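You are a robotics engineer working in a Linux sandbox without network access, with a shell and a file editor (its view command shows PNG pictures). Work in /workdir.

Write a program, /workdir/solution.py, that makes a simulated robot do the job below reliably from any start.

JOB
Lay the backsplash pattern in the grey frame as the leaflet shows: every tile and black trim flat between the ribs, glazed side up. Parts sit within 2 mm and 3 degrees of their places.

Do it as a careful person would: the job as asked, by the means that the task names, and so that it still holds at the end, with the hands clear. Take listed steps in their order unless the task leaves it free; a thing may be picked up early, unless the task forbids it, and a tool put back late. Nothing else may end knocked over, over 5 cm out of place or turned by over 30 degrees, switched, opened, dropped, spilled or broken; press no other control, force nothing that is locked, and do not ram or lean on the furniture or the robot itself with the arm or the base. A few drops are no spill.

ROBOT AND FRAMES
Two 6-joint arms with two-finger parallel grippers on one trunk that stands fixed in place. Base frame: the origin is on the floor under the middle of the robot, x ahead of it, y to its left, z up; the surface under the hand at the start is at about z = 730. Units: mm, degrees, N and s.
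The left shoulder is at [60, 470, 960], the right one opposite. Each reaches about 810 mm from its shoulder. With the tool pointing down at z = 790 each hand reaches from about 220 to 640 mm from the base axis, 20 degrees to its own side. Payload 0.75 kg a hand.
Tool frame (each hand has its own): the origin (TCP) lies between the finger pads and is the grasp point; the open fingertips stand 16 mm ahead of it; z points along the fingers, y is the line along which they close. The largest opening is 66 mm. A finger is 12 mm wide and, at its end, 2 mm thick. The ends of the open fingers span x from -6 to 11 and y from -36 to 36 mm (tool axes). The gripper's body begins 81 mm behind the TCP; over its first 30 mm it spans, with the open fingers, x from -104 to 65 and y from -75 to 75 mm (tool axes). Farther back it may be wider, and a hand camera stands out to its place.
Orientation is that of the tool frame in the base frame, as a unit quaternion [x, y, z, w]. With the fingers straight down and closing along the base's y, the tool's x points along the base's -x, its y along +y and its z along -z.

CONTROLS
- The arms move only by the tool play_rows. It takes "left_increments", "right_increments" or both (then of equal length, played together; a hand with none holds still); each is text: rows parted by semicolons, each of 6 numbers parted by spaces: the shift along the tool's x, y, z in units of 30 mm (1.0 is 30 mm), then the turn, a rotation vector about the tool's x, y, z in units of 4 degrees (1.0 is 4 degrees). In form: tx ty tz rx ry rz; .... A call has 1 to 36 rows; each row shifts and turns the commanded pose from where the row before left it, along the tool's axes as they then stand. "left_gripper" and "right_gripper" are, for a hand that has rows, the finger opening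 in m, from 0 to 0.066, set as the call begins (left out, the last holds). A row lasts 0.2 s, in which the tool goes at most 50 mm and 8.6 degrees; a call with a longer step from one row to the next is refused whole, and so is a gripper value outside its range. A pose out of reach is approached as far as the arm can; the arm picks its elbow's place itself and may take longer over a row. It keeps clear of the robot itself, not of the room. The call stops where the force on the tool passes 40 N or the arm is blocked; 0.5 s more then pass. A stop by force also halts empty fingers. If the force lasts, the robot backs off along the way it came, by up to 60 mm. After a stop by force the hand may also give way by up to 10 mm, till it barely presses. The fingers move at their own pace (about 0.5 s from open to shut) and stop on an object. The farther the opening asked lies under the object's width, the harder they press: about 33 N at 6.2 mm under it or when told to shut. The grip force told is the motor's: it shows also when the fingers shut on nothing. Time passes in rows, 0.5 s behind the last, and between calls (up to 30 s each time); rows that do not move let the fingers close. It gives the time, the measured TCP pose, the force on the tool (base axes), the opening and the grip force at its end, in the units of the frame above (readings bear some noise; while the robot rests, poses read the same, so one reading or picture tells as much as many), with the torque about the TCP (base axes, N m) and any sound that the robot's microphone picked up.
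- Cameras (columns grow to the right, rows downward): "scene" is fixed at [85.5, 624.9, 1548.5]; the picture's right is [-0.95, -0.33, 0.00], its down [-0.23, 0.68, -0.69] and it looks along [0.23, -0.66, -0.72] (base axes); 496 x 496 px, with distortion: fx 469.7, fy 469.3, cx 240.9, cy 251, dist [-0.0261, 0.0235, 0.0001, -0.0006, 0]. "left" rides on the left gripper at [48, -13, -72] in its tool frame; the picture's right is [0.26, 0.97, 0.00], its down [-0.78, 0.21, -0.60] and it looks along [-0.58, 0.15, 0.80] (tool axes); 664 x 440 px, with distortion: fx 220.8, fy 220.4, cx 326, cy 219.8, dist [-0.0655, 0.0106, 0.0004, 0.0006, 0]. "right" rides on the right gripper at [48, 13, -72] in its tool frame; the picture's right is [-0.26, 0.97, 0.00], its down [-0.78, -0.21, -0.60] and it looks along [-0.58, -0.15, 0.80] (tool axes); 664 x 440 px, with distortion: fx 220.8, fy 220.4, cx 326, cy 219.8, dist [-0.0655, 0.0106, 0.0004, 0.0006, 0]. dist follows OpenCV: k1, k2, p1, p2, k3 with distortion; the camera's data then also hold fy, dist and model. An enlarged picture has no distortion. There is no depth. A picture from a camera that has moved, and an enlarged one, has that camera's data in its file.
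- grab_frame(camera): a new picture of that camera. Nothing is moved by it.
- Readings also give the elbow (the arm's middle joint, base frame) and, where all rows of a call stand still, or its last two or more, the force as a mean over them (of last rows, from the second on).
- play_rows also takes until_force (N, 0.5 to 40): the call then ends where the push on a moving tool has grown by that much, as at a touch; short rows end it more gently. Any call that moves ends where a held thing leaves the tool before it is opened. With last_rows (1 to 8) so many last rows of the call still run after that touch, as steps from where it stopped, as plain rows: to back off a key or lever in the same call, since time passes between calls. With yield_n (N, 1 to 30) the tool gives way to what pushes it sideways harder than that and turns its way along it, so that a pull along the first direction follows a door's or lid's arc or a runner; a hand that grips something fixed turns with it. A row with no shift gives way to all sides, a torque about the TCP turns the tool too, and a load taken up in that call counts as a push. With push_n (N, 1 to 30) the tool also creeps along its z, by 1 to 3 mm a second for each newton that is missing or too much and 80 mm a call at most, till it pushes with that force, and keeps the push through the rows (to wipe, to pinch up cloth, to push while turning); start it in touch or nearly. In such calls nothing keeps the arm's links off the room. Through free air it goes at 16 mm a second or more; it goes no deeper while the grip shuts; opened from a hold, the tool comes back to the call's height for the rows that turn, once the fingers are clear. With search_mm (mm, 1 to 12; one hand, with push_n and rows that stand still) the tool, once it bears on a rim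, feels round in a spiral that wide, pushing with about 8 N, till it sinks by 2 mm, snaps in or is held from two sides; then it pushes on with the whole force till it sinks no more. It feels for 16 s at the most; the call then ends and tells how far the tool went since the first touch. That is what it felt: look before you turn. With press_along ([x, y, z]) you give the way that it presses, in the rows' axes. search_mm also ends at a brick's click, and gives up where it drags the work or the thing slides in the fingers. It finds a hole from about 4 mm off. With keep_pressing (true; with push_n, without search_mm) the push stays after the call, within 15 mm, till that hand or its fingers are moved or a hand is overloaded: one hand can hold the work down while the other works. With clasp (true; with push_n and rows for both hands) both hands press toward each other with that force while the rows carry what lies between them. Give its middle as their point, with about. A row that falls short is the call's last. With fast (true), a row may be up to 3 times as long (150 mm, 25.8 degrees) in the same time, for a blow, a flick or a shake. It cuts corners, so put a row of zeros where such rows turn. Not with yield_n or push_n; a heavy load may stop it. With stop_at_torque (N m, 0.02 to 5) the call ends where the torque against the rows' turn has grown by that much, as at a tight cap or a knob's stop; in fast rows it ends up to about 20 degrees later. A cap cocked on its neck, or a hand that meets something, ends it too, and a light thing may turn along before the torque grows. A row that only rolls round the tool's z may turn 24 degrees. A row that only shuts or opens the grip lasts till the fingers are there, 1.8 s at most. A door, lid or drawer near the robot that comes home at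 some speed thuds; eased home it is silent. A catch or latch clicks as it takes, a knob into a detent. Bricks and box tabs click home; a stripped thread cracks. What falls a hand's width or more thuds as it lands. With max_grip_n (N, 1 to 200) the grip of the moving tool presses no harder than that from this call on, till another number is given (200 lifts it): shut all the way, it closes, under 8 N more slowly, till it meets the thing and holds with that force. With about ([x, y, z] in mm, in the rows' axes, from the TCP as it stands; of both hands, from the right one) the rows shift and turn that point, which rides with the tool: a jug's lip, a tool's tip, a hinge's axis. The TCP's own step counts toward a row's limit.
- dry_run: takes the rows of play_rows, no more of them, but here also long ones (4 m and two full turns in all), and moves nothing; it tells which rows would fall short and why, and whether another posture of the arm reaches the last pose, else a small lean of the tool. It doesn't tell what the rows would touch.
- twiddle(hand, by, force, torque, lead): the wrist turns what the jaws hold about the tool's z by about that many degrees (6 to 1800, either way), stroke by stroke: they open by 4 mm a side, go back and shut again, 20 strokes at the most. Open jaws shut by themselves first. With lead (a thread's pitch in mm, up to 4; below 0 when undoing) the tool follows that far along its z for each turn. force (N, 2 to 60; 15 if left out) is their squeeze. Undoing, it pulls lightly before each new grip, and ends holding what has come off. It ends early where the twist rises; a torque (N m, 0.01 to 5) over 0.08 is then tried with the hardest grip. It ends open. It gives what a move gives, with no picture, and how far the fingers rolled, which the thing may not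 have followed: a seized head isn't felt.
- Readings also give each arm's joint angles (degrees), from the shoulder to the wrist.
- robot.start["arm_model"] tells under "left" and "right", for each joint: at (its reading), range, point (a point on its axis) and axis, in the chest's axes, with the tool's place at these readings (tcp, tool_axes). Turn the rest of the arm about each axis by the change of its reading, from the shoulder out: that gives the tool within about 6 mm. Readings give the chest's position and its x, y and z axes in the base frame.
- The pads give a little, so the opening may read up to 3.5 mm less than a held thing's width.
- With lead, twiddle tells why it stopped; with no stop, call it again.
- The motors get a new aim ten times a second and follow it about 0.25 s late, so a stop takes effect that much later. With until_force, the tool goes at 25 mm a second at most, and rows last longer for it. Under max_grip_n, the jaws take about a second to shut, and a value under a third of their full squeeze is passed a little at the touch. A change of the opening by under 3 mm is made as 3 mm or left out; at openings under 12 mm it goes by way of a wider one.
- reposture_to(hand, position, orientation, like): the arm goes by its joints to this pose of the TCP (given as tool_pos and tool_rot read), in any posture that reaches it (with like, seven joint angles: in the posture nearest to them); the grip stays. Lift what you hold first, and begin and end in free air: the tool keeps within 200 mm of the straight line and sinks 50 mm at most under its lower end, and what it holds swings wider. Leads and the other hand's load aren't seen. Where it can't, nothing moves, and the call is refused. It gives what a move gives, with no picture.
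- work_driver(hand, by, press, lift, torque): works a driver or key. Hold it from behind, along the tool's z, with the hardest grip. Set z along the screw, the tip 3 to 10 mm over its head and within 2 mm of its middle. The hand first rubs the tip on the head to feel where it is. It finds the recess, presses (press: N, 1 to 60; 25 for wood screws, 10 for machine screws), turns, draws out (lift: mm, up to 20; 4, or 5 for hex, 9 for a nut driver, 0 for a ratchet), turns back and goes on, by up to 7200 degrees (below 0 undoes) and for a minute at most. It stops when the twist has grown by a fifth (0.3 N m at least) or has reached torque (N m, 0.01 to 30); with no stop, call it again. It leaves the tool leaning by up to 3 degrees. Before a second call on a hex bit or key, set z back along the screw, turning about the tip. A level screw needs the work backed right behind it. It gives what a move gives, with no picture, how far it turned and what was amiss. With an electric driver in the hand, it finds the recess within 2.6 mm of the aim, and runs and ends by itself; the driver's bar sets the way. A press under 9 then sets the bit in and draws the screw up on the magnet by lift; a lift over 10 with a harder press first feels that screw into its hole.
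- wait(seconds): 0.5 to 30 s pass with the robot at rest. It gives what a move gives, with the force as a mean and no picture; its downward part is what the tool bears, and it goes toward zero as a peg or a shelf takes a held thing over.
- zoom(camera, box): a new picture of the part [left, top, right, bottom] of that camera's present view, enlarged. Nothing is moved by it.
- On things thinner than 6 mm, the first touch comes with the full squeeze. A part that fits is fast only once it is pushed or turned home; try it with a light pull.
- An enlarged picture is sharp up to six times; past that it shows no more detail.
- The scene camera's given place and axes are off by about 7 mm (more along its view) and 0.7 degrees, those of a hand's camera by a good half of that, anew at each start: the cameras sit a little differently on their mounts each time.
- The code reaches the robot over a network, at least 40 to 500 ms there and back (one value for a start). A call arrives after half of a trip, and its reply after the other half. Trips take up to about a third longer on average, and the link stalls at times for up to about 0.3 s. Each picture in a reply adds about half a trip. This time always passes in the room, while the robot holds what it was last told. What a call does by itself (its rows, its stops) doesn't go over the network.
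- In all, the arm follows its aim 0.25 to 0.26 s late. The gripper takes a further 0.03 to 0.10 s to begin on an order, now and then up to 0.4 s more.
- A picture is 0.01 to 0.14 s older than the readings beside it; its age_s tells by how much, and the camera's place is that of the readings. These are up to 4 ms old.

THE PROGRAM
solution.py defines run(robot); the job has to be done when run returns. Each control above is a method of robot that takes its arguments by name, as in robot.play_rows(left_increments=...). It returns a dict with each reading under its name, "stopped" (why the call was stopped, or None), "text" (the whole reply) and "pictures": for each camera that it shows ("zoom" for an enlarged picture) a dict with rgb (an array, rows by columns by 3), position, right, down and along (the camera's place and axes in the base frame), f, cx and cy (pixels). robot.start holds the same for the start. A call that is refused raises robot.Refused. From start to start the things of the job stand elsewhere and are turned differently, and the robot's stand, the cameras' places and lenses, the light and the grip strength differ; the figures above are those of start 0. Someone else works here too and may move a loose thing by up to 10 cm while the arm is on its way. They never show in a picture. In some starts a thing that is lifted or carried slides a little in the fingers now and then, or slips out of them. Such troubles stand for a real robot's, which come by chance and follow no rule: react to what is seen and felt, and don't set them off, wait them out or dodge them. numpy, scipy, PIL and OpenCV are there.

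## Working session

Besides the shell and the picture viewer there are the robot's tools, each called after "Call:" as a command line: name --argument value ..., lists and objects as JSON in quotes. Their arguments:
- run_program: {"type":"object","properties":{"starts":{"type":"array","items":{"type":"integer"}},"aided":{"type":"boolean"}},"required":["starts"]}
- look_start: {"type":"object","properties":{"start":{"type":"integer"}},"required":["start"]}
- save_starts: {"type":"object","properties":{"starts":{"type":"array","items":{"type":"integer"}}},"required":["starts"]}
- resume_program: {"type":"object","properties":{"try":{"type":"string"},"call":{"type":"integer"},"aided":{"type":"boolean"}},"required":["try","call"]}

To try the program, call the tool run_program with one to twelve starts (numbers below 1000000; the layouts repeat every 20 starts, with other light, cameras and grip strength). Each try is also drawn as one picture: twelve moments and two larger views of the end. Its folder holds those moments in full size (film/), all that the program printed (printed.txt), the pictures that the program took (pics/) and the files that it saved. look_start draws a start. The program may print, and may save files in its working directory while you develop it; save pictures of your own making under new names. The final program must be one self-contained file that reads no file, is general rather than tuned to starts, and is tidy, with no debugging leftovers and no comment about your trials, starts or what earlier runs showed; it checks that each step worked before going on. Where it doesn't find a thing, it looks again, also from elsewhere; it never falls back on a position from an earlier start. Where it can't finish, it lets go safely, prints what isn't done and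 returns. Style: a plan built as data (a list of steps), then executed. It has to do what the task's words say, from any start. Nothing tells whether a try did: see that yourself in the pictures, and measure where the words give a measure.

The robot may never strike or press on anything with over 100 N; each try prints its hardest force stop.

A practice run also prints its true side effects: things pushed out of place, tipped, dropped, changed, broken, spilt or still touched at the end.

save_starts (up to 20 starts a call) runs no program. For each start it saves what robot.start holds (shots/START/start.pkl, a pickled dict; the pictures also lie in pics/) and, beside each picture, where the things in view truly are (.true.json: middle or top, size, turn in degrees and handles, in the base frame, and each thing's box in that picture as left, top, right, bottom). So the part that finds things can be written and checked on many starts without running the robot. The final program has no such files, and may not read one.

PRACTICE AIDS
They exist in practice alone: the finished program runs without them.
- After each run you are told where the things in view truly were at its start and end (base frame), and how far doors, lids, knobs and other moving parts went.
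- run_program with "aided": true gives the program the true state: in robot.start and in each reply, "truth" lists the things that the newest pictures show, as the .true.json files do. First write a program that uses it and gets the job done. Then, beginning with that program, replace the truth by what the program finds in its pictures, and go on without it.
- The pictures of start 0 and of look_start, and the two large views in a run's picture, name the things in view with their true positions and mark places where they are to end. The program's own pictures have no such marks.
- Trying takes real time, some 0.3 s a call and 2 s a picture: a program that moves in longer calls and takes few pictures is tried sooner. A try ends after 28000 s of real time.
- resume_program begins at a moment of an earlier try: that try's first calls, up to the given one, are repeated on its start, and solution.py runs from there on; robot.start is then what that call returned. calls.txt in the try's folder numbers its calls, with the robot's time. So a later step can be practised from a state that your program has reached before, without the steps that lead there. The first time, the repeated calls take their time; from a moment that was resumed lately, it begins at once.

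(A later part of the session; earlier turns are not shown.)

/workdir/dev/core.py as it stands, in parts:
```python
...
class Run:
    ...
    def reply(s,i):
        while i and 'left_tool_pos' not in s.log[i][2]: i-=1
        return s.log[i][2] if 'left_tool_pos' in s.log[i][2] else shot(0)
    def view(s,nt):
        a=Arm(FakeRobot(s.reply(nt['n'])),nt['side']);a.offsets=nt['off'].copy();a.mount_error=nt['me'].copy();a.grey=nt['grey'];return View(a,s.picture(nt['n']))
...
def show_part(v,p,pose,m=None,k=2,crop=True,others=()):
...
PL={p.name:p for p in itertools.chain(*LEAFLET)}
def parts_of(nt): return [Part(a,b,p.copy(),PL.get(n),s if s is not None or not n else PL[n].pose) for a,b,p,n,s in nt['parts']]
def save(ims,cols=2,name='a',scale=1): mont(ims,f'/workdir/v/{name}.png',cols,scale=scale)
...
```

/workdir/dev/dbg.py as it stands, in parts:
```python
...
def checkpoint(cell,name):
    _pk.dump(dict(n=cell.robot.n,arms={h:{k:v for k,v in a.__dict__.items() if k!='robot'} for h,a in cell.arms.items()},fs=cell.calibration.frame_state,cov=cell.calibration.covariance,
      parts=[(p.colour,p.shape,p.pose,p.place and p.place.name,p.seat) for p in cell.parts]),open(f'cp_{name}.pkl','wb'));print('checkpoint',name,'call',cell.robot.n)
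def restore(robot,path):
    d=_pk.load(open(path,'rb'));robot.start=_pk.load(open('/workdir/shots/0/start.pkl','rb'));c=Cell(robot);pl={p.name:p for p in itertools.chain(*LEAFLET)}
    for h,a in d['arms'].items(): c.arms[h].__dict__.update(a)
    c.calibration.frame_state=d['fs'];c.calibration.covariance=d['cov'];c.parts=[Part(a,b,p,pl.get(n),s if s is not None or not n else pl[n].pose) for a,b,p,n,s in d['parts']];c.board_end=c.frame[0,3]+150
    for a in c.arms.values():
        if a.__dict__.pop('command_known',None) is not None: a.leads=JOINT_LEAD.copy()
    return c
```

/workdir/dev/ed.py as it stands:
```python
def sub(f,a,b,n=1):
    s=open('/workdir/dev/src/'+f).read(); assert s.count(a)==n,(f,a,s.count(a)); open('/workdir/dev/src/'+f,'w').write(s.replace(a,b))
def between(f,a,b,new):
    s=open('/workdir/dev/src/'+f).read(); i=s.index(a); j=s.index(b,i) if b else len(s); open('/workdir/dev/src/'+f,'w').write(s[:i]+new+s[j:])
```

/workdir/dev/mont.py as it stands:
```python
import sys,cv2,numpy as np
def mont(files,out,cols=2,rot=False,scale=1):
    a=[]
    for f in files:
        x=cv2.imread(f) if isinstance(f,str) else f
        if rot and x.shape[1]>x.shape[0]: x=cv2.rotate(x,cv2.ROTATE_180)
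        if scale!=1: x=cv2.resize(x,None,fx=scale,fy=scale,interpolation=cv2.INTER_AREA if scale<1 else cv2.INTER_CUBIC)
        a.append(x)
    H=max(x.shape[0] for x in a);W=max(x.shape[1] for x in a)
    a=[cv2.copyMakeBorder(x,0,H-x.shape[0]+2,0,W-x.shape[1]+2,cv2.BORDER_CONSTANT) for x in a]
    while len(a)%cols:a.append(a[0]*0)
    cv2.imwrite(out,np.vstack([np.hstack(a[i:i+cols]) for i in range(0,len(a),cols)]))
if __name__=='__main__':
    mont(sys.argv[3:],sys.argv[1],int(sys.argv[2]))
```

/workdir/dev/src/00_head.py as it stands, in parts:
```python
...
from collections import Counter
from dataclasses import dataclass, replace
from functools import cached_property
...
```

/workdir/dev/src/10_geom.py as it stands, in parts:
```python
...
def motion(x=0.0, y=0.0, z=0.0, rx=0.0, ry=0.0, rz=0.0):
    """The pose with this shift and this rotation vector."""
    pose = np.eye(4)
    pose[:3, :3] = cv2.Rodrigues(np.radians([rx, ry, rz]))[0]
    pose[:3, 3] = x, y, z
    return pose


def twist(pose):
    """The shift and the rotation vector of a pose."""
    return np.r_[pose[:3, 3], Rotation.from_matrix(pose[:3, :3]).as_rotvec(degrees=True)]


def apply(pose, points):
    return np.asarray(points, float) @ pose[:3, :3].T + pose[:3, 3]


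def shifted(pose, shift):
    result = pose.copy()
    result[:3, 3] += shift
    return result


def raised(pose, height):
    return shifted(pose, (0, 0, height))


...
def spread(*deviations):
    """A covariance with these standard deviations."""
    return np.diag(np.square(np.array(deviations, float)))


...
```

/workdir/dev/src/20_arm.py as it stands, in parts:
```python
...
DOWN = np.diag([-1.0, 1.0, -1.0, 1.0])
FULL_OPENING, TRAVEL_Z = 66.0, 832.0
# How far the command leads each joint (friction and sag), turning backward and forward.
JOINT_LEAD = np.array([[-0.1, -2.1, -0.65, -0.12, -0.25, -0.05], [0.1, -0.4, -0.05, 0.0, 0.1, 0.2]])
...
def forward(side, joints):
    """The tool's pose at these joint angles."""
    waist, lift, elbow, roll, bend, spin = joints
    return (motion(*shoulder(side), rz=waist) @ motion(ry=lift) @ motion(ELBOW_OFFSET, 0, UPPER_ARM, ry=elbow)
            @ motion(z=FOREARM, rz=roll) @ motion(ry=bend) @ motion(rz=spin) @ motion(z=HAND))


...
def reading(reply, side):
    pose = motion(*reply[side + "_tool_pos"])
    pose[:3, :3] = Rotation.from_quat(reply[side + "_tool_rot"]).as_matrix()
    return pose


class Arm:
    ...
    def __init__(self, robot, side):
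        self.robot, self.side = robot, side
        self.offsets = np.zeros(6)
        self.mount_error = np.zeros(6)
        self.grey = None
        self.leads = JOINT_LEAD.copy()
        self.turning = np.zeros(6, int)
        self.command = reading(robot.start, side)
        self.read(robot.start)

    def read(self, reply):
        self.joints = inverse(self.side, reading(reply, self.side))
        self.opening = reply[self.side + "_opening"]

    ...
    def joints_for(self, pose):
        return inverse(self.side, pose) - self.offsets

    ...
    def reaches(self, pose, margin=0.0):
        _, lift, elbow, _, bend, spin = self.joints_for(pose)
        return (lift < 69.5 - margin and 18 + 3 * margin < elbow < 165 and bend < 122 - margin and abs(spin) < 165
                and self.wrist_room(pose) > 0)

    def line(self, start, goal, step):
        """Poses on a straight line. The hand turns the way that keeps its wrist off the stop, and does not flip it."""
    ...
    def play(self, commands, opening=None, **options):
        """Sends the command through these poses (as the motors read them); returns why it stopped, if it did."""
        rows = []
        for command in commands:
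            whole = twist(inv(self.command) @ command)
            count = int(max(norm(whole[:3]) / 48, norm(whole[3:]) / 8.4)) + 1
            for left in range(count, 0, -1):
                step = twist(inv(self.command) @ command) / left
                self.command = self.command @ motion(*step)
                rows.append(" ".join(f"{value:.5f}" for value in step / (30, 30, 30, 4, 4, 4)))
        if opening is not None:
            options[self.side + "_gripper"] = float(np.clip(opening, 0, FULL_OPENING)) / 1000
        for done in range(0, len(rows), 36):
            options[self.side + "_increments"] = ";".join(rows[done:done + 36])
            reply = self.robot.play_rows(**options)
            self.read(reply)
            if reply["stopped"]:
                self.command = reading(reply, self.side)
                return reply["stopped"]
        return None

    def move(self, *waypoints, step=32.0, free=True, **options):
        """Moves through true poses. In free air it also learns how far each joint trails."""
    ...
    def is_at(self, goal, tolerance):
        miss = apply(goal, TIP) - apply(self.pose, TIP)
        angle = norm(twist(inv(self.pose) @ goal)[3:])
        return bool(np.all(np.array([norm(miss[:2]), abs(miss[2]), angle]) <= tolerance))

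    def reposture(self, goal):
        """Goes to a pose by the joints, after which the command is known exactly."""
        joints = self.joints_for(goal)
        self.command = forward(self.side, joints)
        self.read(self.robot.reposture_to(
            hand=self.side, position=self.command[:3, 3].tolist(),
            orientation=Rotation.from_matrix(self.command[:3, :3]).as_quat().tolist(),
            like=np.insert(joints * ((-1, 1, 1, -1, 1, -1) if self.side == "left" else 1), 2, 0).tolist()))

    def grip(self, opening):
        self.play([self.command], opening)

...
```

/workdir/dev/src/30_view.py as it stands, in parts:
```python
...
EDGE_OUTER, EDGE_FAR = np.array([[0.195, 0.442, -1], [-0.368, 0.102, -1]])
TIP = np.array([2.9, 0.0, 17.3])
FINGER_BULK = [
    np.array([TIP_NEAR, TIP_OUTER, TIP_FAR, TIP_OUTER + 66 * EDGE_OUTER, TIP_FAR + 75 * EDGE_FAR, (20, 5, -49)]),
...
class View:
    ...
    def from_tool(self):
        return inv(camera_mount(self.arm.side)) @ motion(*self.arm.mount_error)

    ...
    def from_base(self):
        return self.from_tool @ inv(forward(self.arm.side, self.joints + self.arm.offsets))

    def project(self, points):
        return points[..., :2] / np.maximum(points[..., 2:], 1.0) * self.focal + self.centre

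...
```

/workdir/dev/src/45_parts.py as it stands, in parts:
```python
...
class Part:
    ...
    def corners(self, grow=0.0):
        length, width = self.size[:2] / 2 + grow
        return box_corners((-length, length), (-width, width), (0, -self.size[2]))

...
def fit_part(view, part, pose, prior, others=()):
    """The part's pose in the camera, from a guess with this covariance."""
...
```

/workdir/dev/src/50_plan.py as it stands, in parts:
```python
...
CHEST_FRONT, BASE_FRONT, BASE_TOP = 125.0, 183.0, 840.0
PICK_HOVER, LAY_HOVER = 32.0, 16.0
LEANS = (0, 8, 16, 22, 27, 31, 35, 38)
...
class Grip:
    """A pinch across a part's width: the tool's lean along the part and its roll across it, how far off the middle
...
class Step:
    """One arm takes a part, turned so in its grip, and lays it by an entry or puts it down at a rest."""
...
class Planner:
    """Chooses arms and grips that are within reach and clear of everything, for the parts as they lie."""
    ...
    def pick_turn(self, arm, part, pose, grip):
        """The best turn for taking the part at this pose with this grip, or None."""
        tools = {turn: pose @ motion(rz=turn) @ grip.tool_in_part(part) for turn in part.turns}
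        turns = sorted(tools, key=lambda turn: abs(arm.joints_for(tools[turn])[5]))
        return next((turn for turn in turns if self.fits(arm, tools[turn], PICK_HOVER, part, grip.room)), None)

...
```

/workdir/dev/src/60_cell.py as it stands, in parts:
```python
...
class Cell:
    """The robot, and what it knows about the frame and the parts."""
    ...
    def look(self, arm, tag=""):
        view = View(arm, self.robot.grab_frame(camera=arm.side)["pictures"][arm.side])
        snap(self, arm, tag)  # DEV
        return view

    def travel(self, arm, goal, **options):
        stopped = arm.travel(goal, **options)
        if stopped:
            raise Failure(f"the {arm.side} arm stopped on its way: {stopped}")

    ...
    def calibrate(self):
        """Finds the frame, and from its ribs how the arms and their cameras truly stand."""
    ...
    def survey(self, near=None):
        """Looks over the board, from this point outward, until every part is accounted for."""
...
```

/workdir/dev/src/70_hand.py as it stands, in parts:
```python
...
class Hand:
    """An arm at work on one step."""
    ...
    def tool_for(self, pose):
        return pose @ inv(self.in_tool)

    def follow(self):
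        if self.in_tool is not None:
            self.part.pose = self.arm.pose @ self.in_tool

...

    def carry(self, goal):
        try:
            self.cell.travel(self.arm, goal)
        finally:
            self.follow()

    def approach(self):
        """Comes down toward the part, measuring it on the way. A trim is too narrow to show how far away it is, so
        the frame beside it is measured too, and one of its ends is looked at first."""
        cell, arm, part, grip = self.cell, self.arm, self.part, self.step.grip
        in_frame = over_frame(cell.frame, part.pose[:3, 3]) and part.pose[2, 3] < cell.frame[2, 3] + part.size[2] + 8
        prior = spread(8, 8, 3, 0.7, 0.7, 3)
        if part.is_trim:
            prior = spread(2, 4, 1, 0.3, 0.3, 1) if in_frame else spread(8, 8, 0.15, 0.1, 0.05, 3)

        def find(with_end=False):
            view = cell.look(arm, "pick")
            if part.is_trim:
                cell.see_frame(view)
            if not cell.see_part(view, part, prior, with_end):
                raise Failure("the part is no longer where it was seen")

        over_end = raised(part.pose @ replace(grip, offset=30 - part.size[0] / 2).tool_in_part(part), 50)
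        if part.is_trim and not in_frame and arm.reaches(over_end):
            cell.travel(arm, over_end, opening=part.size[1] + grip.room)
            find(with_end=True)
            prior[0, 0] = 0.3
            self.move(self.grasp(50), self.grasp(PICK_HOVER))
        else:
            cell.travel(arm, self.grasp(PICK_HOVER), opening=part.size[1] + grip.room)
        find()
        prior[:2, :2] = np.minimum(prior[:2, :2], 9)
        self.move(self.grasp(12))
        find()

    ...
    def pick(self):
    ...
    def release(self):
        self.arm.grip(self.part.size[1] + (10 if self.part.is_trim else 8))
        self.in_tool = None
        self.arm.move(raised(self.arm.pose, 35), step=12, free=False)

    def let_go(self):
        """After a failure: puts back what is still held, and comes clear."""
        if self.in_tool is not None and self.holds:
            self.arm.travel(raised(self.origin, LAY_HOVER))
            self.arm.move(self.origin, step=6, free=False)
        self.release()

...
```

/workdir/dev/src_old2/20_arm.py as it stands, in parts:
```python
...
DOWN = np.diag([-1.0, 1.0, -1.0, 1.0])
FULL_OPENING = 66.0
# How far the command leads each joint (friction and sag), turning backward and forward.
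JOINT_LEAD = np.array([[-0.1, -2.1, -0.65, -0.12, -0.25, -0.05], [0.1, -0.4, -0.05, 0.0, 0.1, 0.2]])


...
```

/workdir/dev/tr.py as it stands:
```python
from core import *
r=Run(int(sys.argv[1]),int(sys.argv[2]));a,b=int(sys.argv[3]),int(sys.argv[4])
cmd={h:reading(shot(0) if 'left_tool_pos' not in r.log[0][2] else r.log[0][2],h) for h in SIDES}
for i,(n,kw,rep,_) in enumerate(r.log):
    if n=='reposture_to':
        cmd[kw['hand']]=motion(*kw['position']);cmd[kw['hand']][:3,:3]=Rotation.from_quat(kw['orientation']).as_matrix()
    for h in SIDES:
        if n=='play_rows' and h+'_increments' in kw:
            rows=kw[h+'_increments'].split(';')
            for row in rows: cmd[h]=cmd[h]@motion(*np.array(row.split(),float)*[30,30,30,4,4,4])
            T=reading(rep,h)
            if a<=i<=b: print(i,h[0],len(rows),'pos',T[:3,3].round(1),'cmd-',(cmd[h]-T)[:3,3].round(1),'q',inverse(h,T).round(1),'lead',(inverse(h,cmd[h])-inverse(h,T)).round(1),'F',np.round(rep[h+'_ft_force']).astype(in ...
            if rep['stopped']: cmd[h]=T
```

```bash
cd /workdir/dev; python3 tr.py 17 4 76 92 | cut -c1-150; echo; python3 tr.py 17 4 448 464 | cut -c1-150; echo;  python3 tr.py 17 13 758 776 | cut -c1-150
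```

```text
76 r 11 pos [ 616.4 -310.   791.8] cmd- [ 5.8 -0.6  9. ] q [ 19.4  45.   75.6 -14.8  40.9  29. ] lead [-0.2 -0.6 -0.4 -0.3 -0.3  0.2] F [-6 -2  3] 58.
78 r 1 pos [ 622.3 -312.2  774.4] cmd- [ 6.4 -0.3 10.3] q [ 18.9  48.   73.2 -14.4  40.9  28.3] lead [-0.3 -0.5 -1.1  0.5  0.6 -0.7] F [-8 -3  2] 58.9
80 r 2 pos [ 622.5 -311.1  764.8] cmd- [ 7.9  0.4 10. ] q [ 18.8  49.3  72.8 -14.1  40.2  28.6] lead [-0.3 -0.5 -0.7  0.2 -0.5 -0. ] F [-7 -2  1] 58.9
81 r 2 pos [ 624.7 -313.   769.1] cmd- [ 7.1  0.8 25.8] q [ 18.7  48.9  72.6 -14.3  40.3  27.9] lead [-0.1 -2.5  0.  -0.2  0.2 -0.2] F [ 8  4 -5] 58.9
82 r 1 pos [ 626.8 -311.5  770.4] cmd- [ 8.   2.4 26. ] q [ 18.7  48.9  72.5 -14.2  39.8  27.9] lead [ 0.  -2.5  0.1 -0.4 -0.3  0.7] F [10  4 -4] 58.9
83 r 1 pos [ 625.1 -313.4  771.7] cmd- [ 7.2  2.7 25.9] q [ 18.7  48.7  72.6 -14.5  40.6  28.3] lead [ 0.  -2.5  0.1 -0.1 -0.1 -0. ] F [ 8  2 -5] 58.9
84 r 1 pos [ 626.4 -311.6  767.6] cmd- [2.1 1.5 6.7] q [ 18.7  49.1  72.8 -14.4  39.2  28.5] lead [ 0.  -0.6 -0.2  0.2  0.1  0.1] F [1 1 3] 58.9  
85 r 2 pos [ 623.5 -312.5  770.4] cmd- [ 8.3  3.1 27.2] q [ 18.7  48.7  72.8 -13.9  40.6  27.9] lead [ 0.1 -2.6 -0.1 -0.2 -0.1 -0.1] F [ 6  3 -5] 58.9
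86 r 1 pos [ 626.2 -312.3  770.2] cmd- [3.  1.2 5.7] q [ 18.7  48.7  73.  -14.7  39.4  28.7] lead [ 0.  -0.4 -0.4  0.   0.  -0.1] F [1 0 2] 58.9  
87 r 1 pos [ 622.3 -313.4  770.1] cmd- [10.1  4.1 29.5] q [ 18.7  48.6  73.  -14.   40.8  27.7] lead [ 0.1 -2.7 -0.3 -0.1 -0.3  0.1] F [ 2  1 -5] 58.9
88 r 1 pos [ 625.3 -312.4  771. ] cmd- [3.9 1.4 4.9] q [ 18.7  48.5  73.1 -14.4  39.6  28.2] lead [ 0.1 -0.2 -0.5 -0.3 -0.2  0.3] F [-2  0  3] 58.9  
89 r 1 pos [ 623.8 -313.1  774.4] cmd- [ 9.   3.8 25.3] q [ 18.7  48.1  73.1 -14.2  40.5  28. ] lead [ 0.1 -2.2 -0.5  0.  -0.1 -0. ] F [ 4  2 -4] 58.9
90 r 2 pos [ 626.7 -313.6  770.4] cmd- [2.8 2.7 5.8] q [ 18.5  48.7  73.1 -14.3  39.2  28.2] lead [ 0.2 -0.3 -0.5 -0.4  0.2  0.4] F [0 0 2] 58.9  
91 r 1 pos [ 626.8 -314.3  769. ] cmd- [2.7 3.4 7.2] q [ 18.4  48.9  72.9 -14.4  39.3  28.1] lead [ 0.3 -0.5 -0.3 -0.3  0.1  0.6] F [-2 -1  3] 52.9  
92 r 3 pos [ 628.  -312.7  802.8] cmd- [ 7.7  4.4 28.1] q [ 18.6  45.6  72.  -13.4  43.4  26.7] lead [ 0.1 -2.5 -0.3  0.  -0.2 -0. ] F [ 1 -1 -6] 52.9

448 r 15 pos [ 344.2 -453.2  938.2] cmd- [ 2.5  1.2 -4.5] q [  6.4  -8.6 123.9  -4.8  65.1   7. ] lead [ 0.7  0.3  0.7 -0.9 -1.9  1.7] F [ 7  2 -1] 52
449 l 14 pos [467.7  38.9 807.9] cmd- [ 2.3 -3.7 11. ] q [-46.   63.3  33.3  -1.7  83.3  28.4] lead [-0.1 -1.1  0.1 -0.  -0.5  0.2] F [-11  10   0] 59
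451 l 1 pos [475.2  31.  792.8] cmd- [-0.1 -4.6 12.5] q [-46.   68.5  25.7  -1.7  84.6  30.5] lead [-0.2 -1.5  0.6 -0.3 -0.4  0.3] F [-11  11   0] 59.
453 l 2 pos [474.3  31.2 777.2] cmd- [ 2.6 -7.7 27.8] q [-46.1  69.   27.6  -1.7  82.2  30.7] lead [-0.2 -2.9  0.6 -0.5 -0.3  0.3] F [ 14 -15  -4] 59.
454 l 3 pos [473.3  31.9 786.2] cmd- [ 4.2 -8.5 31.5] q [-46.1  68.1  27.8  -1.9  83.2  31.1] lead [-0.1 -2.7 -0.5 -0.4  0.1 -0.1] F [ 1  0 -5] 59.2  
455 l 1 pos [471.4  32.  777.3] cmd- [ 3.3 -5.7 16.2] q [-46.1  68.1  29.6  -2.1  81.5  31. ] lead [-0.1 -0.9 -1.3 -0.1  0.4 -0.3] F [ 8 -9  1] 58.9  
456 l 3 pos [473.8  29.7 794.3] cmd- [ 3.8 -6.6 25.5] q [-46.1  67.5  27.5  -2.1  83.4  31.1] lead [-0.1 -2.2 -0.3 -0.1 -0.  -0.3] F [ 12 -12  -3] 59.
457 l 2 pos [472.8  30.6 786.5] cmd- [ 2.1 -4.5  8.2] q [-46.1  67.4  29.2  -2.1  82.   31. ] lead [-0.1 -0.2 -1.2 -0.1  0.2 -0.3] F [ 4 -4  2] 59.2  
458 l 2 pos [473.3  29.9 792.8] cmd- [ 2.2 -4.4 12.6] q [-46.1  67.5  27.8  -2.1  83.3  31.1] lead [-0.1 -0.8 -0.7 -0.1  0.1 -0.3] F [-8  8  0] 59.2  
459 l 2 pos [473.7  29.4 786.9] cmd- [ 1.8 -3.9  9.6] q [-46.1  68.3  27.3  -2.1  83.   31.1] lead [-0.1 -1.1  0.4 -0.1 -0.7 -0.3] F [-10  11   3] 59.
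460 l 2 pos [472.3  30.8 790.4] cmd- [ 4.9 -7.1 28. ] q [-46.1  67.8  27.5  -2.1  83.7  31. ] lead [-0.1 -2.6 -0.2 -0.2 -0.3 -0.3] F [ 0  0 -4] 59.2  
461 l 1 pos [474.5  28.6 787.9] cmd- [ 1.2 -3.3  8.3] q [-46.1  68.7  26.2  -2.1  83.5  31. ] lead [-0.1 -1.6  1.6 -0.1 -1.4 -0.3] F [-9  8  2] 59.2  
462 l 1 pos [473.5  29.8 789.6] cmd- [ 4.  -6.4 28.7] q [-46.1  67.6  28.2  -2.1  82.7  31.1] lead [-0.1 -2.4 -0.6 -0.1  0.4 -0.4] F [ 9 -9 -5] 59.2  
463 l 1 pos [475.4  27.7 790.9] cmd- [ 1.  -3.1  8.6] q [-46.1  67.8  27.6  -2.1  82.4  31.1] lead [-0.1 -0.8 -0.1 -0.1 -0.1 -0.4] F [ 3 -3  3] 59.2  
464 l 1 pos [474.3  28.5 787.9] cmd- [ 2.1 -3.9 11.6] q [-46.1  67.6  28.5  -2.2  81.9  31. ] lead [-0.1 -0.6 -1.  -0.1  0.4 -0.3] F [ 5 -5  1] 53.2  

758 l 8 pos [404.1 168.2 834.4] cmd- [ 1.1  0.6 -2. ] q [-34.6  25.1 102.5 -22.4  44.   69. ] lead [ 0.1  0.5 -0.6  0.4  0.6 -0.4] F [ 1 -1  2] 28.1  
760 l 2 pos [400.2 150.8 815. ] cmd- [ 3.6  0.1 -2. ] q [-36.9  28.7 100.6 -22.3  42.5  67.1] lead [ 0.3  0.7 -0.9  0.1  0.5  0. ] F [-4  2  2] 28.1  
762 l 1 pos [403.1 147.9 796.2] cmd- [ 0.3  2.2 -4.5] q [-37.   31.4 100.3 -23.6  39.8  68.6] lead [ 0.2  0.7 -0.4  0.3  0.5  0.1] F [0 1 3] 28.1  
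764 l 3 pos [404.2 146.6 783.5] cmd- [-0.8  3.7 -4.6] q [-37.   33.2 100.1 -24.5  38.2  69.8] lead [ 0.3  0.5 -0.1  0.4  0.5 -0.1] F [0 0 3] 28.1  
765 l 2 pos [404.5 149.3 790.9] cmd- [1.4 1.1 7.6] q [-37.   32.1 100.2 -22.9  39.2  68.3] lead [ 0.2 -0.9 -0.2  0.4  1.  -0. ] F [ 7 -5 -5] 28.1  
766 l 3 pos [403.5 146.7 784.4] cmd- [-0.3  3.3 -5.3] q [-37.   32.9 100.4 -24.8  38.1  70. ] lead [ 0.3  0.8 -0.3  0.5  0.6 -0.2] F [2 0 3] 28.1  
767 l 2 pos [403.2 149.7 790.2] cmd- [2.3 0.3 8.2] q [-37.   32.  100.4 -23.1  39.2  68.6] lead [ 0.3 -0.9 -0.4  0.4  1.1 -0.2] F [ 5 -4 -5] 28.1  
768 l 2 pos [402.1 147.5 782. ] cmd- [ 0.7  2.6 -3.4] q [-37.   33.2 100.4 -24.8  38.4  70.4] lead [ 0.2  0.5 -0.3  0.5  0.4 -0.6] F [-2  2  2] 28.1  
769 l 2 pos [401.5 150.  788.5] cmd- [ 3.8 -0.4 10.1] q [-36.9  32.2 100.4 -23.5  39.5  69.3] lead [ 0.2 -1.1 -0.4  0.6  0.8 -0.8] F [ 3 -2 -4] 28.1  
770 l 2 pos [402.4 148.5 781.1] cmd- [ 0.8  1.5 -2. ] q [-37.   33.3 100.3 -24.1  38.4  69.6] lead [ 0.3  0.4 -0.3 -0.2  0.4  0. ] F [-3  2  4] 28.1  
771 l 2 pos [402.7 148.9 789.7] cmd- [2.9 0.2 9.6] q [-37.   32.2 100.3 -23.5  39.3  68.9] lead [ 0.3 -1.1 -0.4  0.4  1.  -0.5] F [ 4 -3 -6] 28.1  
772 l 2 pos [404.5 146.9 784.2] cmd- [-1.2  2.6 -4.5] q [-37.   33.  100.3 -24.5  37.9  69.7] lead [ 0.3  0.7 -0.3  0.1  0.8  0. ] F [-1  0  3] 28.1  
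773 l 2 pos [401.9 149.6 790.8] cmd- [ 3.3 -0.7  8.6] q [-36.9  31.9 100.4 -23.4  39.6  68.4] lead [ 0.2 -0.8 -0.4  0.1  0.8  0.1] F [ 3 -2 -5] 28.1  
774 l 2 pos [403.1 146.  784.7] cmd- [-0.3  3.6 -5.4] q [-37.   32.9 100.4 -25.2  38.1  70.4] lead [ 0.3  0.8 -0.4  0.7  0.7 -0.6] F [2 0 3] 28.1  
775 l 1 pos [403.  147.4 783.1] cmd- [-0.2  2.2 -3.8] q [-36.9  33.  100.5 -24.8  38.1  70.3] lead [ 0.2  0.7 -0.4  0.3  0.7 -0.5] F [-1  1  2] 23.9  
776 l 3 pos [401.4 147.9 819.5] cmd- [ 6.8 -2.1 10.5] q [-36.9  28.4 100.2 -22.8  42.8  67.6] lead [ 0.2 -0.6 -1.3  0.8  0.9 -0.6] F [-1  0 -4] 23.9  
```

```bash
cd /workdir/dev; python3 -c "
from core import *
for s,k in ((13,17),(13,5),(4,2),(4,9),(3,17)):
    d=pickle.load(open(f'/workdir/runs/017_start{s}/cp_{k}.pkl','rb'))
    for h,a in d['arms'].items(): print(s,k,h,a['leads'].round(2).tolist(),a['offsets'])
"; sed -n '/def move/,/def is_at/p' src_old/20_arm.py; grep -h 'grasp miss' ../runs/015*/printed.txt | awk '{gsub(/[][]/," ");x+=$3*$3;y+=$4*$4;z+=$5*$5;n++}END{print n,sqrt(x/n),sqrt(y/n),sqrt(z/n)}'
```

```text
13 17 left [[0.18, -1.0, -1.13, 0.4, 0.33, -0.91], [0.12, 0.43, -1.15, 1.47, 0.9, -0.13]] [-0.78 -0.09  0.86  3.17 -1.01 -1.09]
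13 17 right [[0.17, -0.66, -0.22, 0.1, -0.21, 0.23], [0.02, 0.65, 0.17, 0.2, 0.31, -0.12]] [-0.34  0.04 -0.16  1.73 -0.09  1.19]
13 5 left [[0.17, -1.61, -0.42, -0.23, -0.17, 0.0], [0.29, 0.34, 0.11, 0.02, -0.11, 0.16]] [-0.77 -0.32  1.08  3.07 -1.05 -1.03]
13 5 right [[0.02, -0.45, -0.75, 0.49, -0.02, -0.07], [0.03, 0.75, -0.01, -0.08, 0.5, -0.24]] [-0.31  0.08 -0.54  1.78  0.14  1.15]
4 2 left [[0.01, -2.22, -0.65, -0.23, -0.5, 0.06], [0.1, -0.64, 0.14, -0.12, 0.19, 0.13]] [-0.09 -0.14  0.5   1.74  0.78 -0.14]
4 2 right [[-0.29, -1.42, -0.95, -0.27, 0.22, -0.37], [-0.11, 0.17, -0.59, 0.12, 0.34, 0.14]] [-0.56 -0.01 -0.38  2.63  0.18  0.49]
4 9 left [[-0.12, -2.1, -0.35, -0.03, -0.54, -0.24], [-0.11, -0.51, 0.31, 0.07, -0.17, -0.06]] [-0.13  0.37 -0.29  1.8   0.97 -0.07]
4 9 right [[0.38, -0.4, -1.53, -2.1, -0.18, 2.06], [0.19, 1.29, -0.65, -2.04, -0.31, 2.01]] [-0.68  0.08 -0.33  2.69  0.06  0.52]
3 17 left [[-0.03, -1.82, -0.61, 0.01, -0.2, -0.26], [0.07, -0.59, -0.27, 0.24, 0.04, -0.03]] [ 0.5   0.12  0.11 -0.03  0.91 -0.43]
3 17 right [[-0.03, -1.5, -0.63, -0.04, -0.11, -0.18], [0.14, -0.4, -0.37, 0.27, 0.27, -0.03]] [ 1.87  0.18 -0.21 -2.91 -1.3   1.16]
    def move(self, *waypoints, step=32.0, free=True, **options):
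        """Moves through true poses. In free air it also learns how far each joint trails."""
        start, joints, lead, commands = self.pose, self.joints, self.lead, []
        for goal in waypoints:
            for pose in self.line(start, goal, step):
                change = self.joints_for(pose) - joints
                moving = np.abs(change) > 0.03
                self.turning = np.where(moving, change > 0, self.turning)
                lead = np.where(moving, self.leads[self.turning, range(6)], lead)
                joints = np.where(moving, joints + change, joints)
                commands.append(forward(self.side, joints + lead))
            start = goal
        moved = np.abs(joints - self.joints) > 0.03
        stopped = self.play(commands, **options)
        if free and not stopped:
            known = self.leads[self.turning, range(6)]
            self.leads[self.turning, range(6)] += 0.6 * moved * np.clip(self.lead - known, -1, 1)
        return stopped

    def settle(self, goal, tolerance, tries=4, **options):
        """Moves until the fingertips are within the tolerance (level, vertical, angle) of the goal."""
        for _ in range(tries):
            if self.is_at(goal, tolerance):
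                return True
            self.move(goal, **options)
        return self.is_at(goal, tolerance)

    def is_at(self, goal, tolerance):
62 1.16174 1.01549 0.927926
```

```bash
cd /workdir/dev; python3 -c "
from core import *
for s in (1,2,3,4,10,13):
  r=Run(17,s)
  for i,(n,kw,rep,_) in enumerate(r.log):
    t=[l[:170] for l in rep.get('text','').split('\n') if 'out of reach' in l or l.startswith('stopped') or 'took' in l or 'sound' in l.lower() or 'heard' in l or 'thud' in l]
    if t and not (s==2 and i>363): print(s,i,n,t)
"; grep -h 'grasp miss' ../runs/017_start{1,3,10}/printed.txt | awk '{gsub(/[][]/," ");x+=$3*$3;y+=$4*$4;z+=$5*$5;n++}END{print n,sqrt(x/n),sqrt(y/n),sqrt(z/n)}'
```

```text
2 271 play_rows ['stopped in row 9 (left hand): the held thing left the tool; the commanded pose is now the measured one']
2 340 play_rows ['stopped in row 17 (right hand): the held thing left the tool; the commanded pose is now the measured one']
2 358 play_rows ['stopped in row 4 (left hand): the force on the tool passed its limit at 40 N (the readings are from after the stop); the commanded pose is now the measured one']
2 363 play_rows ['left hand out of reach, approached as far as the arm can: row 1 (row 1: the arm is stretched; short by 0.0 mm and 4.0 degrees)']
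4 267 play_rows ['right hand out of reach, approached as far as the arm can: row 1 (row 1: joint 2 at its end (1 is at the shoulder); short by 14.0 mm and 1.0 degrees)']
13 42 play_rows ['stopped in row 1 (right hand): the held thing left the tool; the commanded pose is now the measured one']
13 211 play_rows ['stopped in row 13 (left hand): the held thing left the tool; the commanded pose is now the measured one']
13 330 play_rows ['stopped in row 5 (right hand): the held thing left the tool; the commanded pose is now the measured one']
13 816 play_rows ['stopped in row 6 (left hand): the held thing left the tool; the commanded pose is now the measured one']
13 913 play_rows ['stopped in row 7 (left hand): the held thing left the tool; the commanded pose is now the measured one']
71 0.974656 0.842067 0.766273
```

```bash
cd /workdir/dev; python3 - <<'E'
import re,glob,numpy as np
for d in sorted(glob.glob('/workdir/runs/01[57]_start*')):
    k=0;out=[];n=0
    for l in open(d+'/printed.txt'):
        if 'STEP' in l: k=0;name=l[8:20]
        m=re.match(r'   held (\d+) (\d+) moved \[(.*)\]',l)
        if m:
            k+=1;v=np.array(m[3].split(),float)
            if k==2: n+=1
            if k>=2 and (abs(v[:3]).max()>1.0 or abs(v[3:]).max()>1.5 or int(m[1])<.5*int(m[2])): out.append(f'{name} #{k} {m[1]}/{m[2]} {v.round(1)}')
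    print(d[-11:],n,*out[:9],sep='\n     ')
E
cat > q31.py <<'E'
from core import *
r=Run(17,3)
ns=[nt for nt in r.notes if nt['tag']=='at' and nt['n']>480]
print([nt['n'] for nt in ns])
ims=[]
for nt in (ns[0],ns[-1]):
    v=r.view(nt);P=parts_of(nt);pl=PL['far trim' if nt is ns[0] else 'left trim'];p=min((p for p in P if p.is_trim),key=lambda p:norm((p.pose-nt['frame']@pl.pose)[:3,3]))
    pose=v.from_base@nt['frame']@pl.pose
    f=fit_part(v,p,pose,spread(3,3,2,.3,.3,1.5),P);print(twist(inv(pose)@f.pose))
    im=show_part(v,p,f.pose,k=3,crop=False);u=v.project(f.pose[:3,3])*3
    ims.append(im[max(0,int(u[1])-200):int(u[1])+200,max(0,int(u[0])-700):int(u[0])+700])
save(ims,1)
E
python3 q31.py
```

```text
/015_start0
     24
     white long t #2 103/109 [ 2.4  0.2 -0.5  0.2  0.7  0.2]
     white long t #3 99/108 [ 0.1 -0.1  0.  -0.3  2.5 -0.1]
     green long t #2 96/112 [ 0.2  0.1 -2.   0.6  6.6  0.7]
     white long t #2 96/108 [ 2.3  0.1 -0.4  0.3  0.8  0.2]
     white long t #4 99/108 [ 0.2 -0.   0.1 -0.1  2.6 -0.1]
     left trim ri #2 64/69 [-4.5 -0.1  0.1 -0.   0.2 -0.1]
     left trim ri #2 66/68 [-3.3 -0.   0.1 -0.   0.1 -0. ]
     left trim ri #2 63/65 [-2.6 -0.   0.2 -0.   0.1 -0. ]
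     left trim ri #3 61/73 [-9.3 -0.6  2.2 -0.1  3.  -1. ]
015_start16
     28
     blue square  #3 64/64 [ 0.   0.1  0.3  0.5  1.7 -0. ]
     white square #3 54/60 [ 1.8  0.  -0.7  0.7  2.3  0.6]
     white square #3 62/64 [-0.   0.1  0.2 -0.3 -2.4  0.1]
     green long t #4 92/109 [ 0.   0.2 -0.2  0.3 -1.6  0.1]
/015_start4
     6
/017_start1
     19
     white square #3 61/64 [ 1.6 -0.1 -0.5  0.5  2.3  0.4]
017_start10
     20
     white square #2 37/63 [ 2.  -0.1 -0.6 -0.5  3.3 -0.4]
     white square #3 30/63 [-0.  -0.1 -0.  -0.4  0.2 -0.2]
017_start13
     22
     white square #2 54/63 [ 2.  -0.2 -0.2  0.6  3.9  0.9]
     white square #3 51/64 [ 0.9  0.6 -1.1  0.2 -1.1  0. ]
     white square #3 24/58 [-0.1  0.1  0.4 -0.2  0.6  0. ]
     white long t #3 100/109 [ 2.6  0.1 -0.5  0.4  0.7  0.3]
/017_start2
     12
     white square #3 42/66 [ 0.  -0.3 -2.7  0.1  0.   0.5]
/017_start3
     30
     white square #2 43/66 [ 1.   0.1 -0.5  0.3  1.7  0.2]
     far trim rig #2 82/83 [-0.3  3.5 -0.1  0.2  0.3  1.6]
     left trim le #2 65/68 [-8.9  0.  -0.4 -0.1  0.2 -0. ]
     left trim le #3 47/68 [ 3.5 -0.1  0.   0.  -0.2  0.8]
     left trim le #3 49/70 [ 3.7 -0.1  0.   0.  -0.2  0.8]
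/017_start4
     19
     white square #2 40/60 [ 2.4 -0.2 -0.5 -0.3  2.7 -0.5]
     white long t #2 93/110 [ 1.7  0.1 -0.3  0.2  0.6  0.1]
     green long t #4 87/110 [ 0.1  0.1 -0.1 -0.2 -2.1 -0.1]
[511, 532, 534, 564, 625, 653, 677, 712, 736, 773, 795]
[-1.03 -1.15 -2.14 -0.07  0.03  0.06]
[ 4.47  0.9   5.89 -0.05 -0.01  0.07]
```

View /workdir/v/a.png

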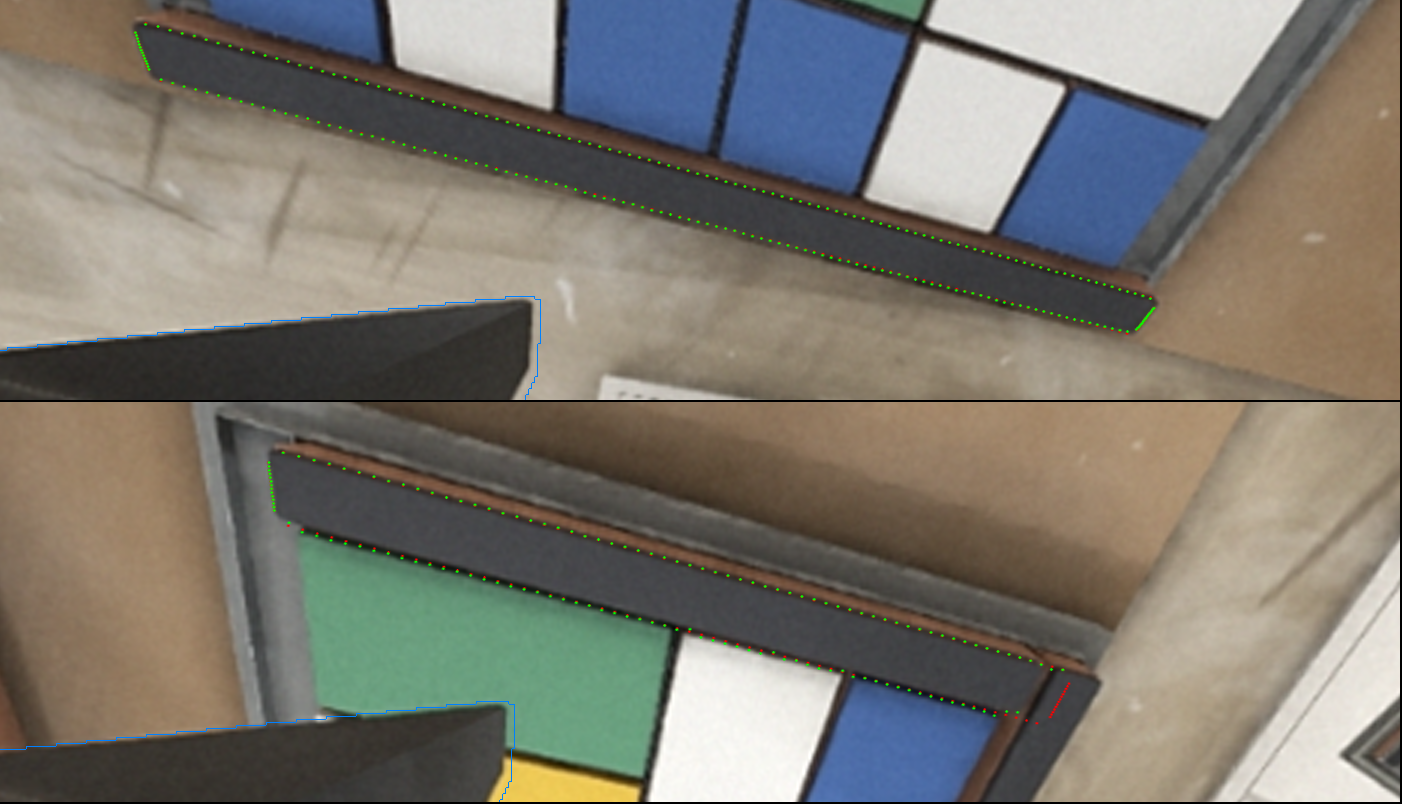

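```bash
cd /workdir/dev; python3 - <<'E'
from ed import *
sub('00_head.py','from dataclasses','from contextlib import suppress\nfrom dataclasses')
sub('20_arm.py','FULL_OPENING, TRAVEL_Z = 66.0, 832.0\n','''FULL_OPENING = 66.0
# The middle between the fingertips, in the tool frame, and the height at which it crosses the board when empty.
TIP, TRAVEL_Z = np.array([2.9, 0.0, 17.3]), 815.0
''')
sub('30_view.py','TIP = np.array([2.9, 0.0, 17.3])\n','')
sub('20_arm.py','''        self.command = reading(robot.start, side)
''','''        self.command, self.adrift = reading(robot.start, side), True
''')
sub('20_arm.py','lift < 69.5 - margin and 18 + 3 * margin < elbow','lift < 68 - margin and 30 + 2 * margin < elbow')
sub('20_arm.py','''        """Sends the command through these poses (as the motors read them); returns why it stopped, if it did."""''',
'''        """Sends the command through these poses (as the motors read them); returns why it stopped, if it did.
        After a stop or a row out of reach the robot sets the command anew, and it is no longer known exactly."""''')
sub('20_arm.py','''            if reply["stopped"]:
                self.command = reading(reply, self.side)
''','''            if reply["stopped"] or "out of reach" in reply["text"]:
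                self.command, self.adrift = reading(reply, self.side), True
''')
between('20_arm.py','    def move(self','    def is_at(','''    def move(self, *waypoints, step=32.0, learn=0.15, **options):
        """Moves through true poses. In free air it also learns, at this rate, how far each joint trails."""
        start, joints, lead, commands = self.pose, self.joints, self.lead, []
        for goal in waypoints:
            for pose in self.line(start, goal, step):
                change = self.joints_for(pose) - joints
                moving = np.abs(change) > 0.03
                self.turning = np.where(moving, change > 0, self.turning)
                lead = np.where(moving, self.leads[self.turning, range(6)], lead)
                joints = np.where(moving, joints + change, joints)
                commands.append(forward(self.side, joints + lead))
            start = goal
        driven = np.abs(joints - self.joints) > 0.25
        stopped = self.play(commands, **options)
        if learn and not self.adrift:
            lesson = driven * np.clip(self.lead - self.leads[self.turning, range(6)], -0.8, 0.8)
            self.leads += 0.15 * lesson
            self.leads[self.turning, range(6)] += learn * lesson
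        return stopped

    def travel(self, goal, height=TRAVEL_Z, load=(TIP,), **options):
        """Goes up, across and down. On the way across, the load (points in the tool frame) stays above the height."""
        def lifted(pose):
            return raised(pose, max(0.0, height - apply(pose, load)[:, 2].min()))

        start, end = lifted(self.pose), lifted(goal)
        if self.adrift:
            self.regain(start)
        stopped = self.move(start, *map(lifted, self.line(start, end, 40)), end, goal, step=45, **options)
        if self.adrift and not stopped:
            self.regain(end)
            stopped = self.move(end, goal)
        return stopped

    def regain(self, pose):
        """Makes the command known again, in the free air above this pose."""
        self.move(raised(pose, 25))
        with suppress(self.robot.Refused):
            self.reposture(raised(pose, 25))

    def settle(self, goal, tolerance, tries=6):
        """Comes down on the goal until the fingertips are within the tolerance (level, vertical, angle) of it."""
        for attempt in range(tries):
            if attempt:
                self.move(raised(goal, 8), step=6, learn=0.3)
            if self.move(goal, step=6, learn=0.35) or self.adrift or self.is_at(goal, tolerance):
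                return

''')
between('20_arm.py','    def reposture(self','    def grip(','''    def reposture(self, goal):
        """Goes to a pose by the joints, after which the command is known exactly."""
        joints = self.joints_for(goal) + self.leads.mean(0)
        command = forward(self.side, joints)
        self.read(self.robot.reposture_to(
            hand=self.side, position=command[:3, 3].tolist(),
            orientation=Rotation.from_matrix(command[:3, :3]).as_quat().tolist(),
            like=np.insert(joints * ((-1, 1, 1, -1, 1, -1) if self.side == "left" else 1), 2, 0).tolist()))
        self.command, self.adrift = command, False

''')
s=open('src/70_hand.py').read().replace('free=False','learn=0');open('src/70_hand.py','w').write(s)
sub('60_cell.py','''    def travel(self, arm, goal, **options):
        stopped = arm.travel(goal, **options)''','''    def travel(self, arm, goal, **options):
        stopped = arm.travel(goal, **options)''')
between('70_hand.py','    def carry(self','    def approach(','''    def carry(self, goal):
        """Carries the part just above all that lies on the board."""
        tops = [apply(other.pose, other.corners())[:, 2].max() for other in self.cell.parts if other is not self.part]
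        try:
            self.cell.travel(self.arm, goal, height=max(tops) + CARRY_CLEARANCE, load=apply(self.in_tool, self.part.corners()))
        finally:
            self.follow()

''')
sub('50_plan.py','PICK_HOVER, LAY_HOVER = 32.0, 16.0','PICK_HOVER, LAY_HOVER, CARRY_CLEARANCE = 32.0, 16.0, 14.0')
E
sed -i "s/if a.__dict__.pop('command_known',None) is not None: a.leads=JOINT_LEAD.copy()/a.adrift=True/" dbg.py
cat > e20.py <<'E'

def main(robot):
    cell=Cell(robot);cell.calibrate();cell.survey();checkpoint(cell,1)
    part=max((p for p in cell.parts if p.shape=='long trim'),key=lambda p:p.pose[0,3])
    for lean,offset,roll in ((0,-30,0),(0,-50,0),(0,-70,0),(31,-30,0),(31,-45,0),(31,-60,0),(31,-75,0),(31,-45,22),(16,-60,22)):
        grip=Grip(lean,offset);pl=Planner(cell.arms,cell.frame,cell.parts,Counter());arm=cell.arms['left']
        turn=pl.pick_turn(arm,part,part.pose,grip)
        if turn is None: print('no turn',grip);continue
        hand=Hand(cell,Step(0,arm,part,grip,turn),Counter())
        try:
            hand.pick();home=part.pose.copy();it=hand.in_tool.copy()
            hand.move(raised(arm.pose,15));hand.move(hand.tool_for(part.pose@motion(rx=roll*np.sign(part.pose[0,1]))))
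            for k in range(3):
                v=cell.look(arm,'torque');f=fit_part(v,part,v.from_tool@it,spread(3,.7,.3,.7,4,.7))
                print('TORQUE',grip,roll,k,f.agreeing,f.visible,twist(inv(v.from_tool@it)@f.pose),robot.last['left_finger_force'])
                if k==0: hand.move(shifted(arm.pose,(40,0,10)),arm.pose,step=40)
                if k==1: robot.wait(seconds=15)
            hand.move(raised(hand.origin,10));hand.move(raised(hand.origin,-1),step=4,learn=0);pose=hand.origin@it;hand.release();part.pose=pose
        except Failure as f:
            print('fail',f);hand.let_go();break
E
./mk.sh e20.py
```

```text
(no output)
```

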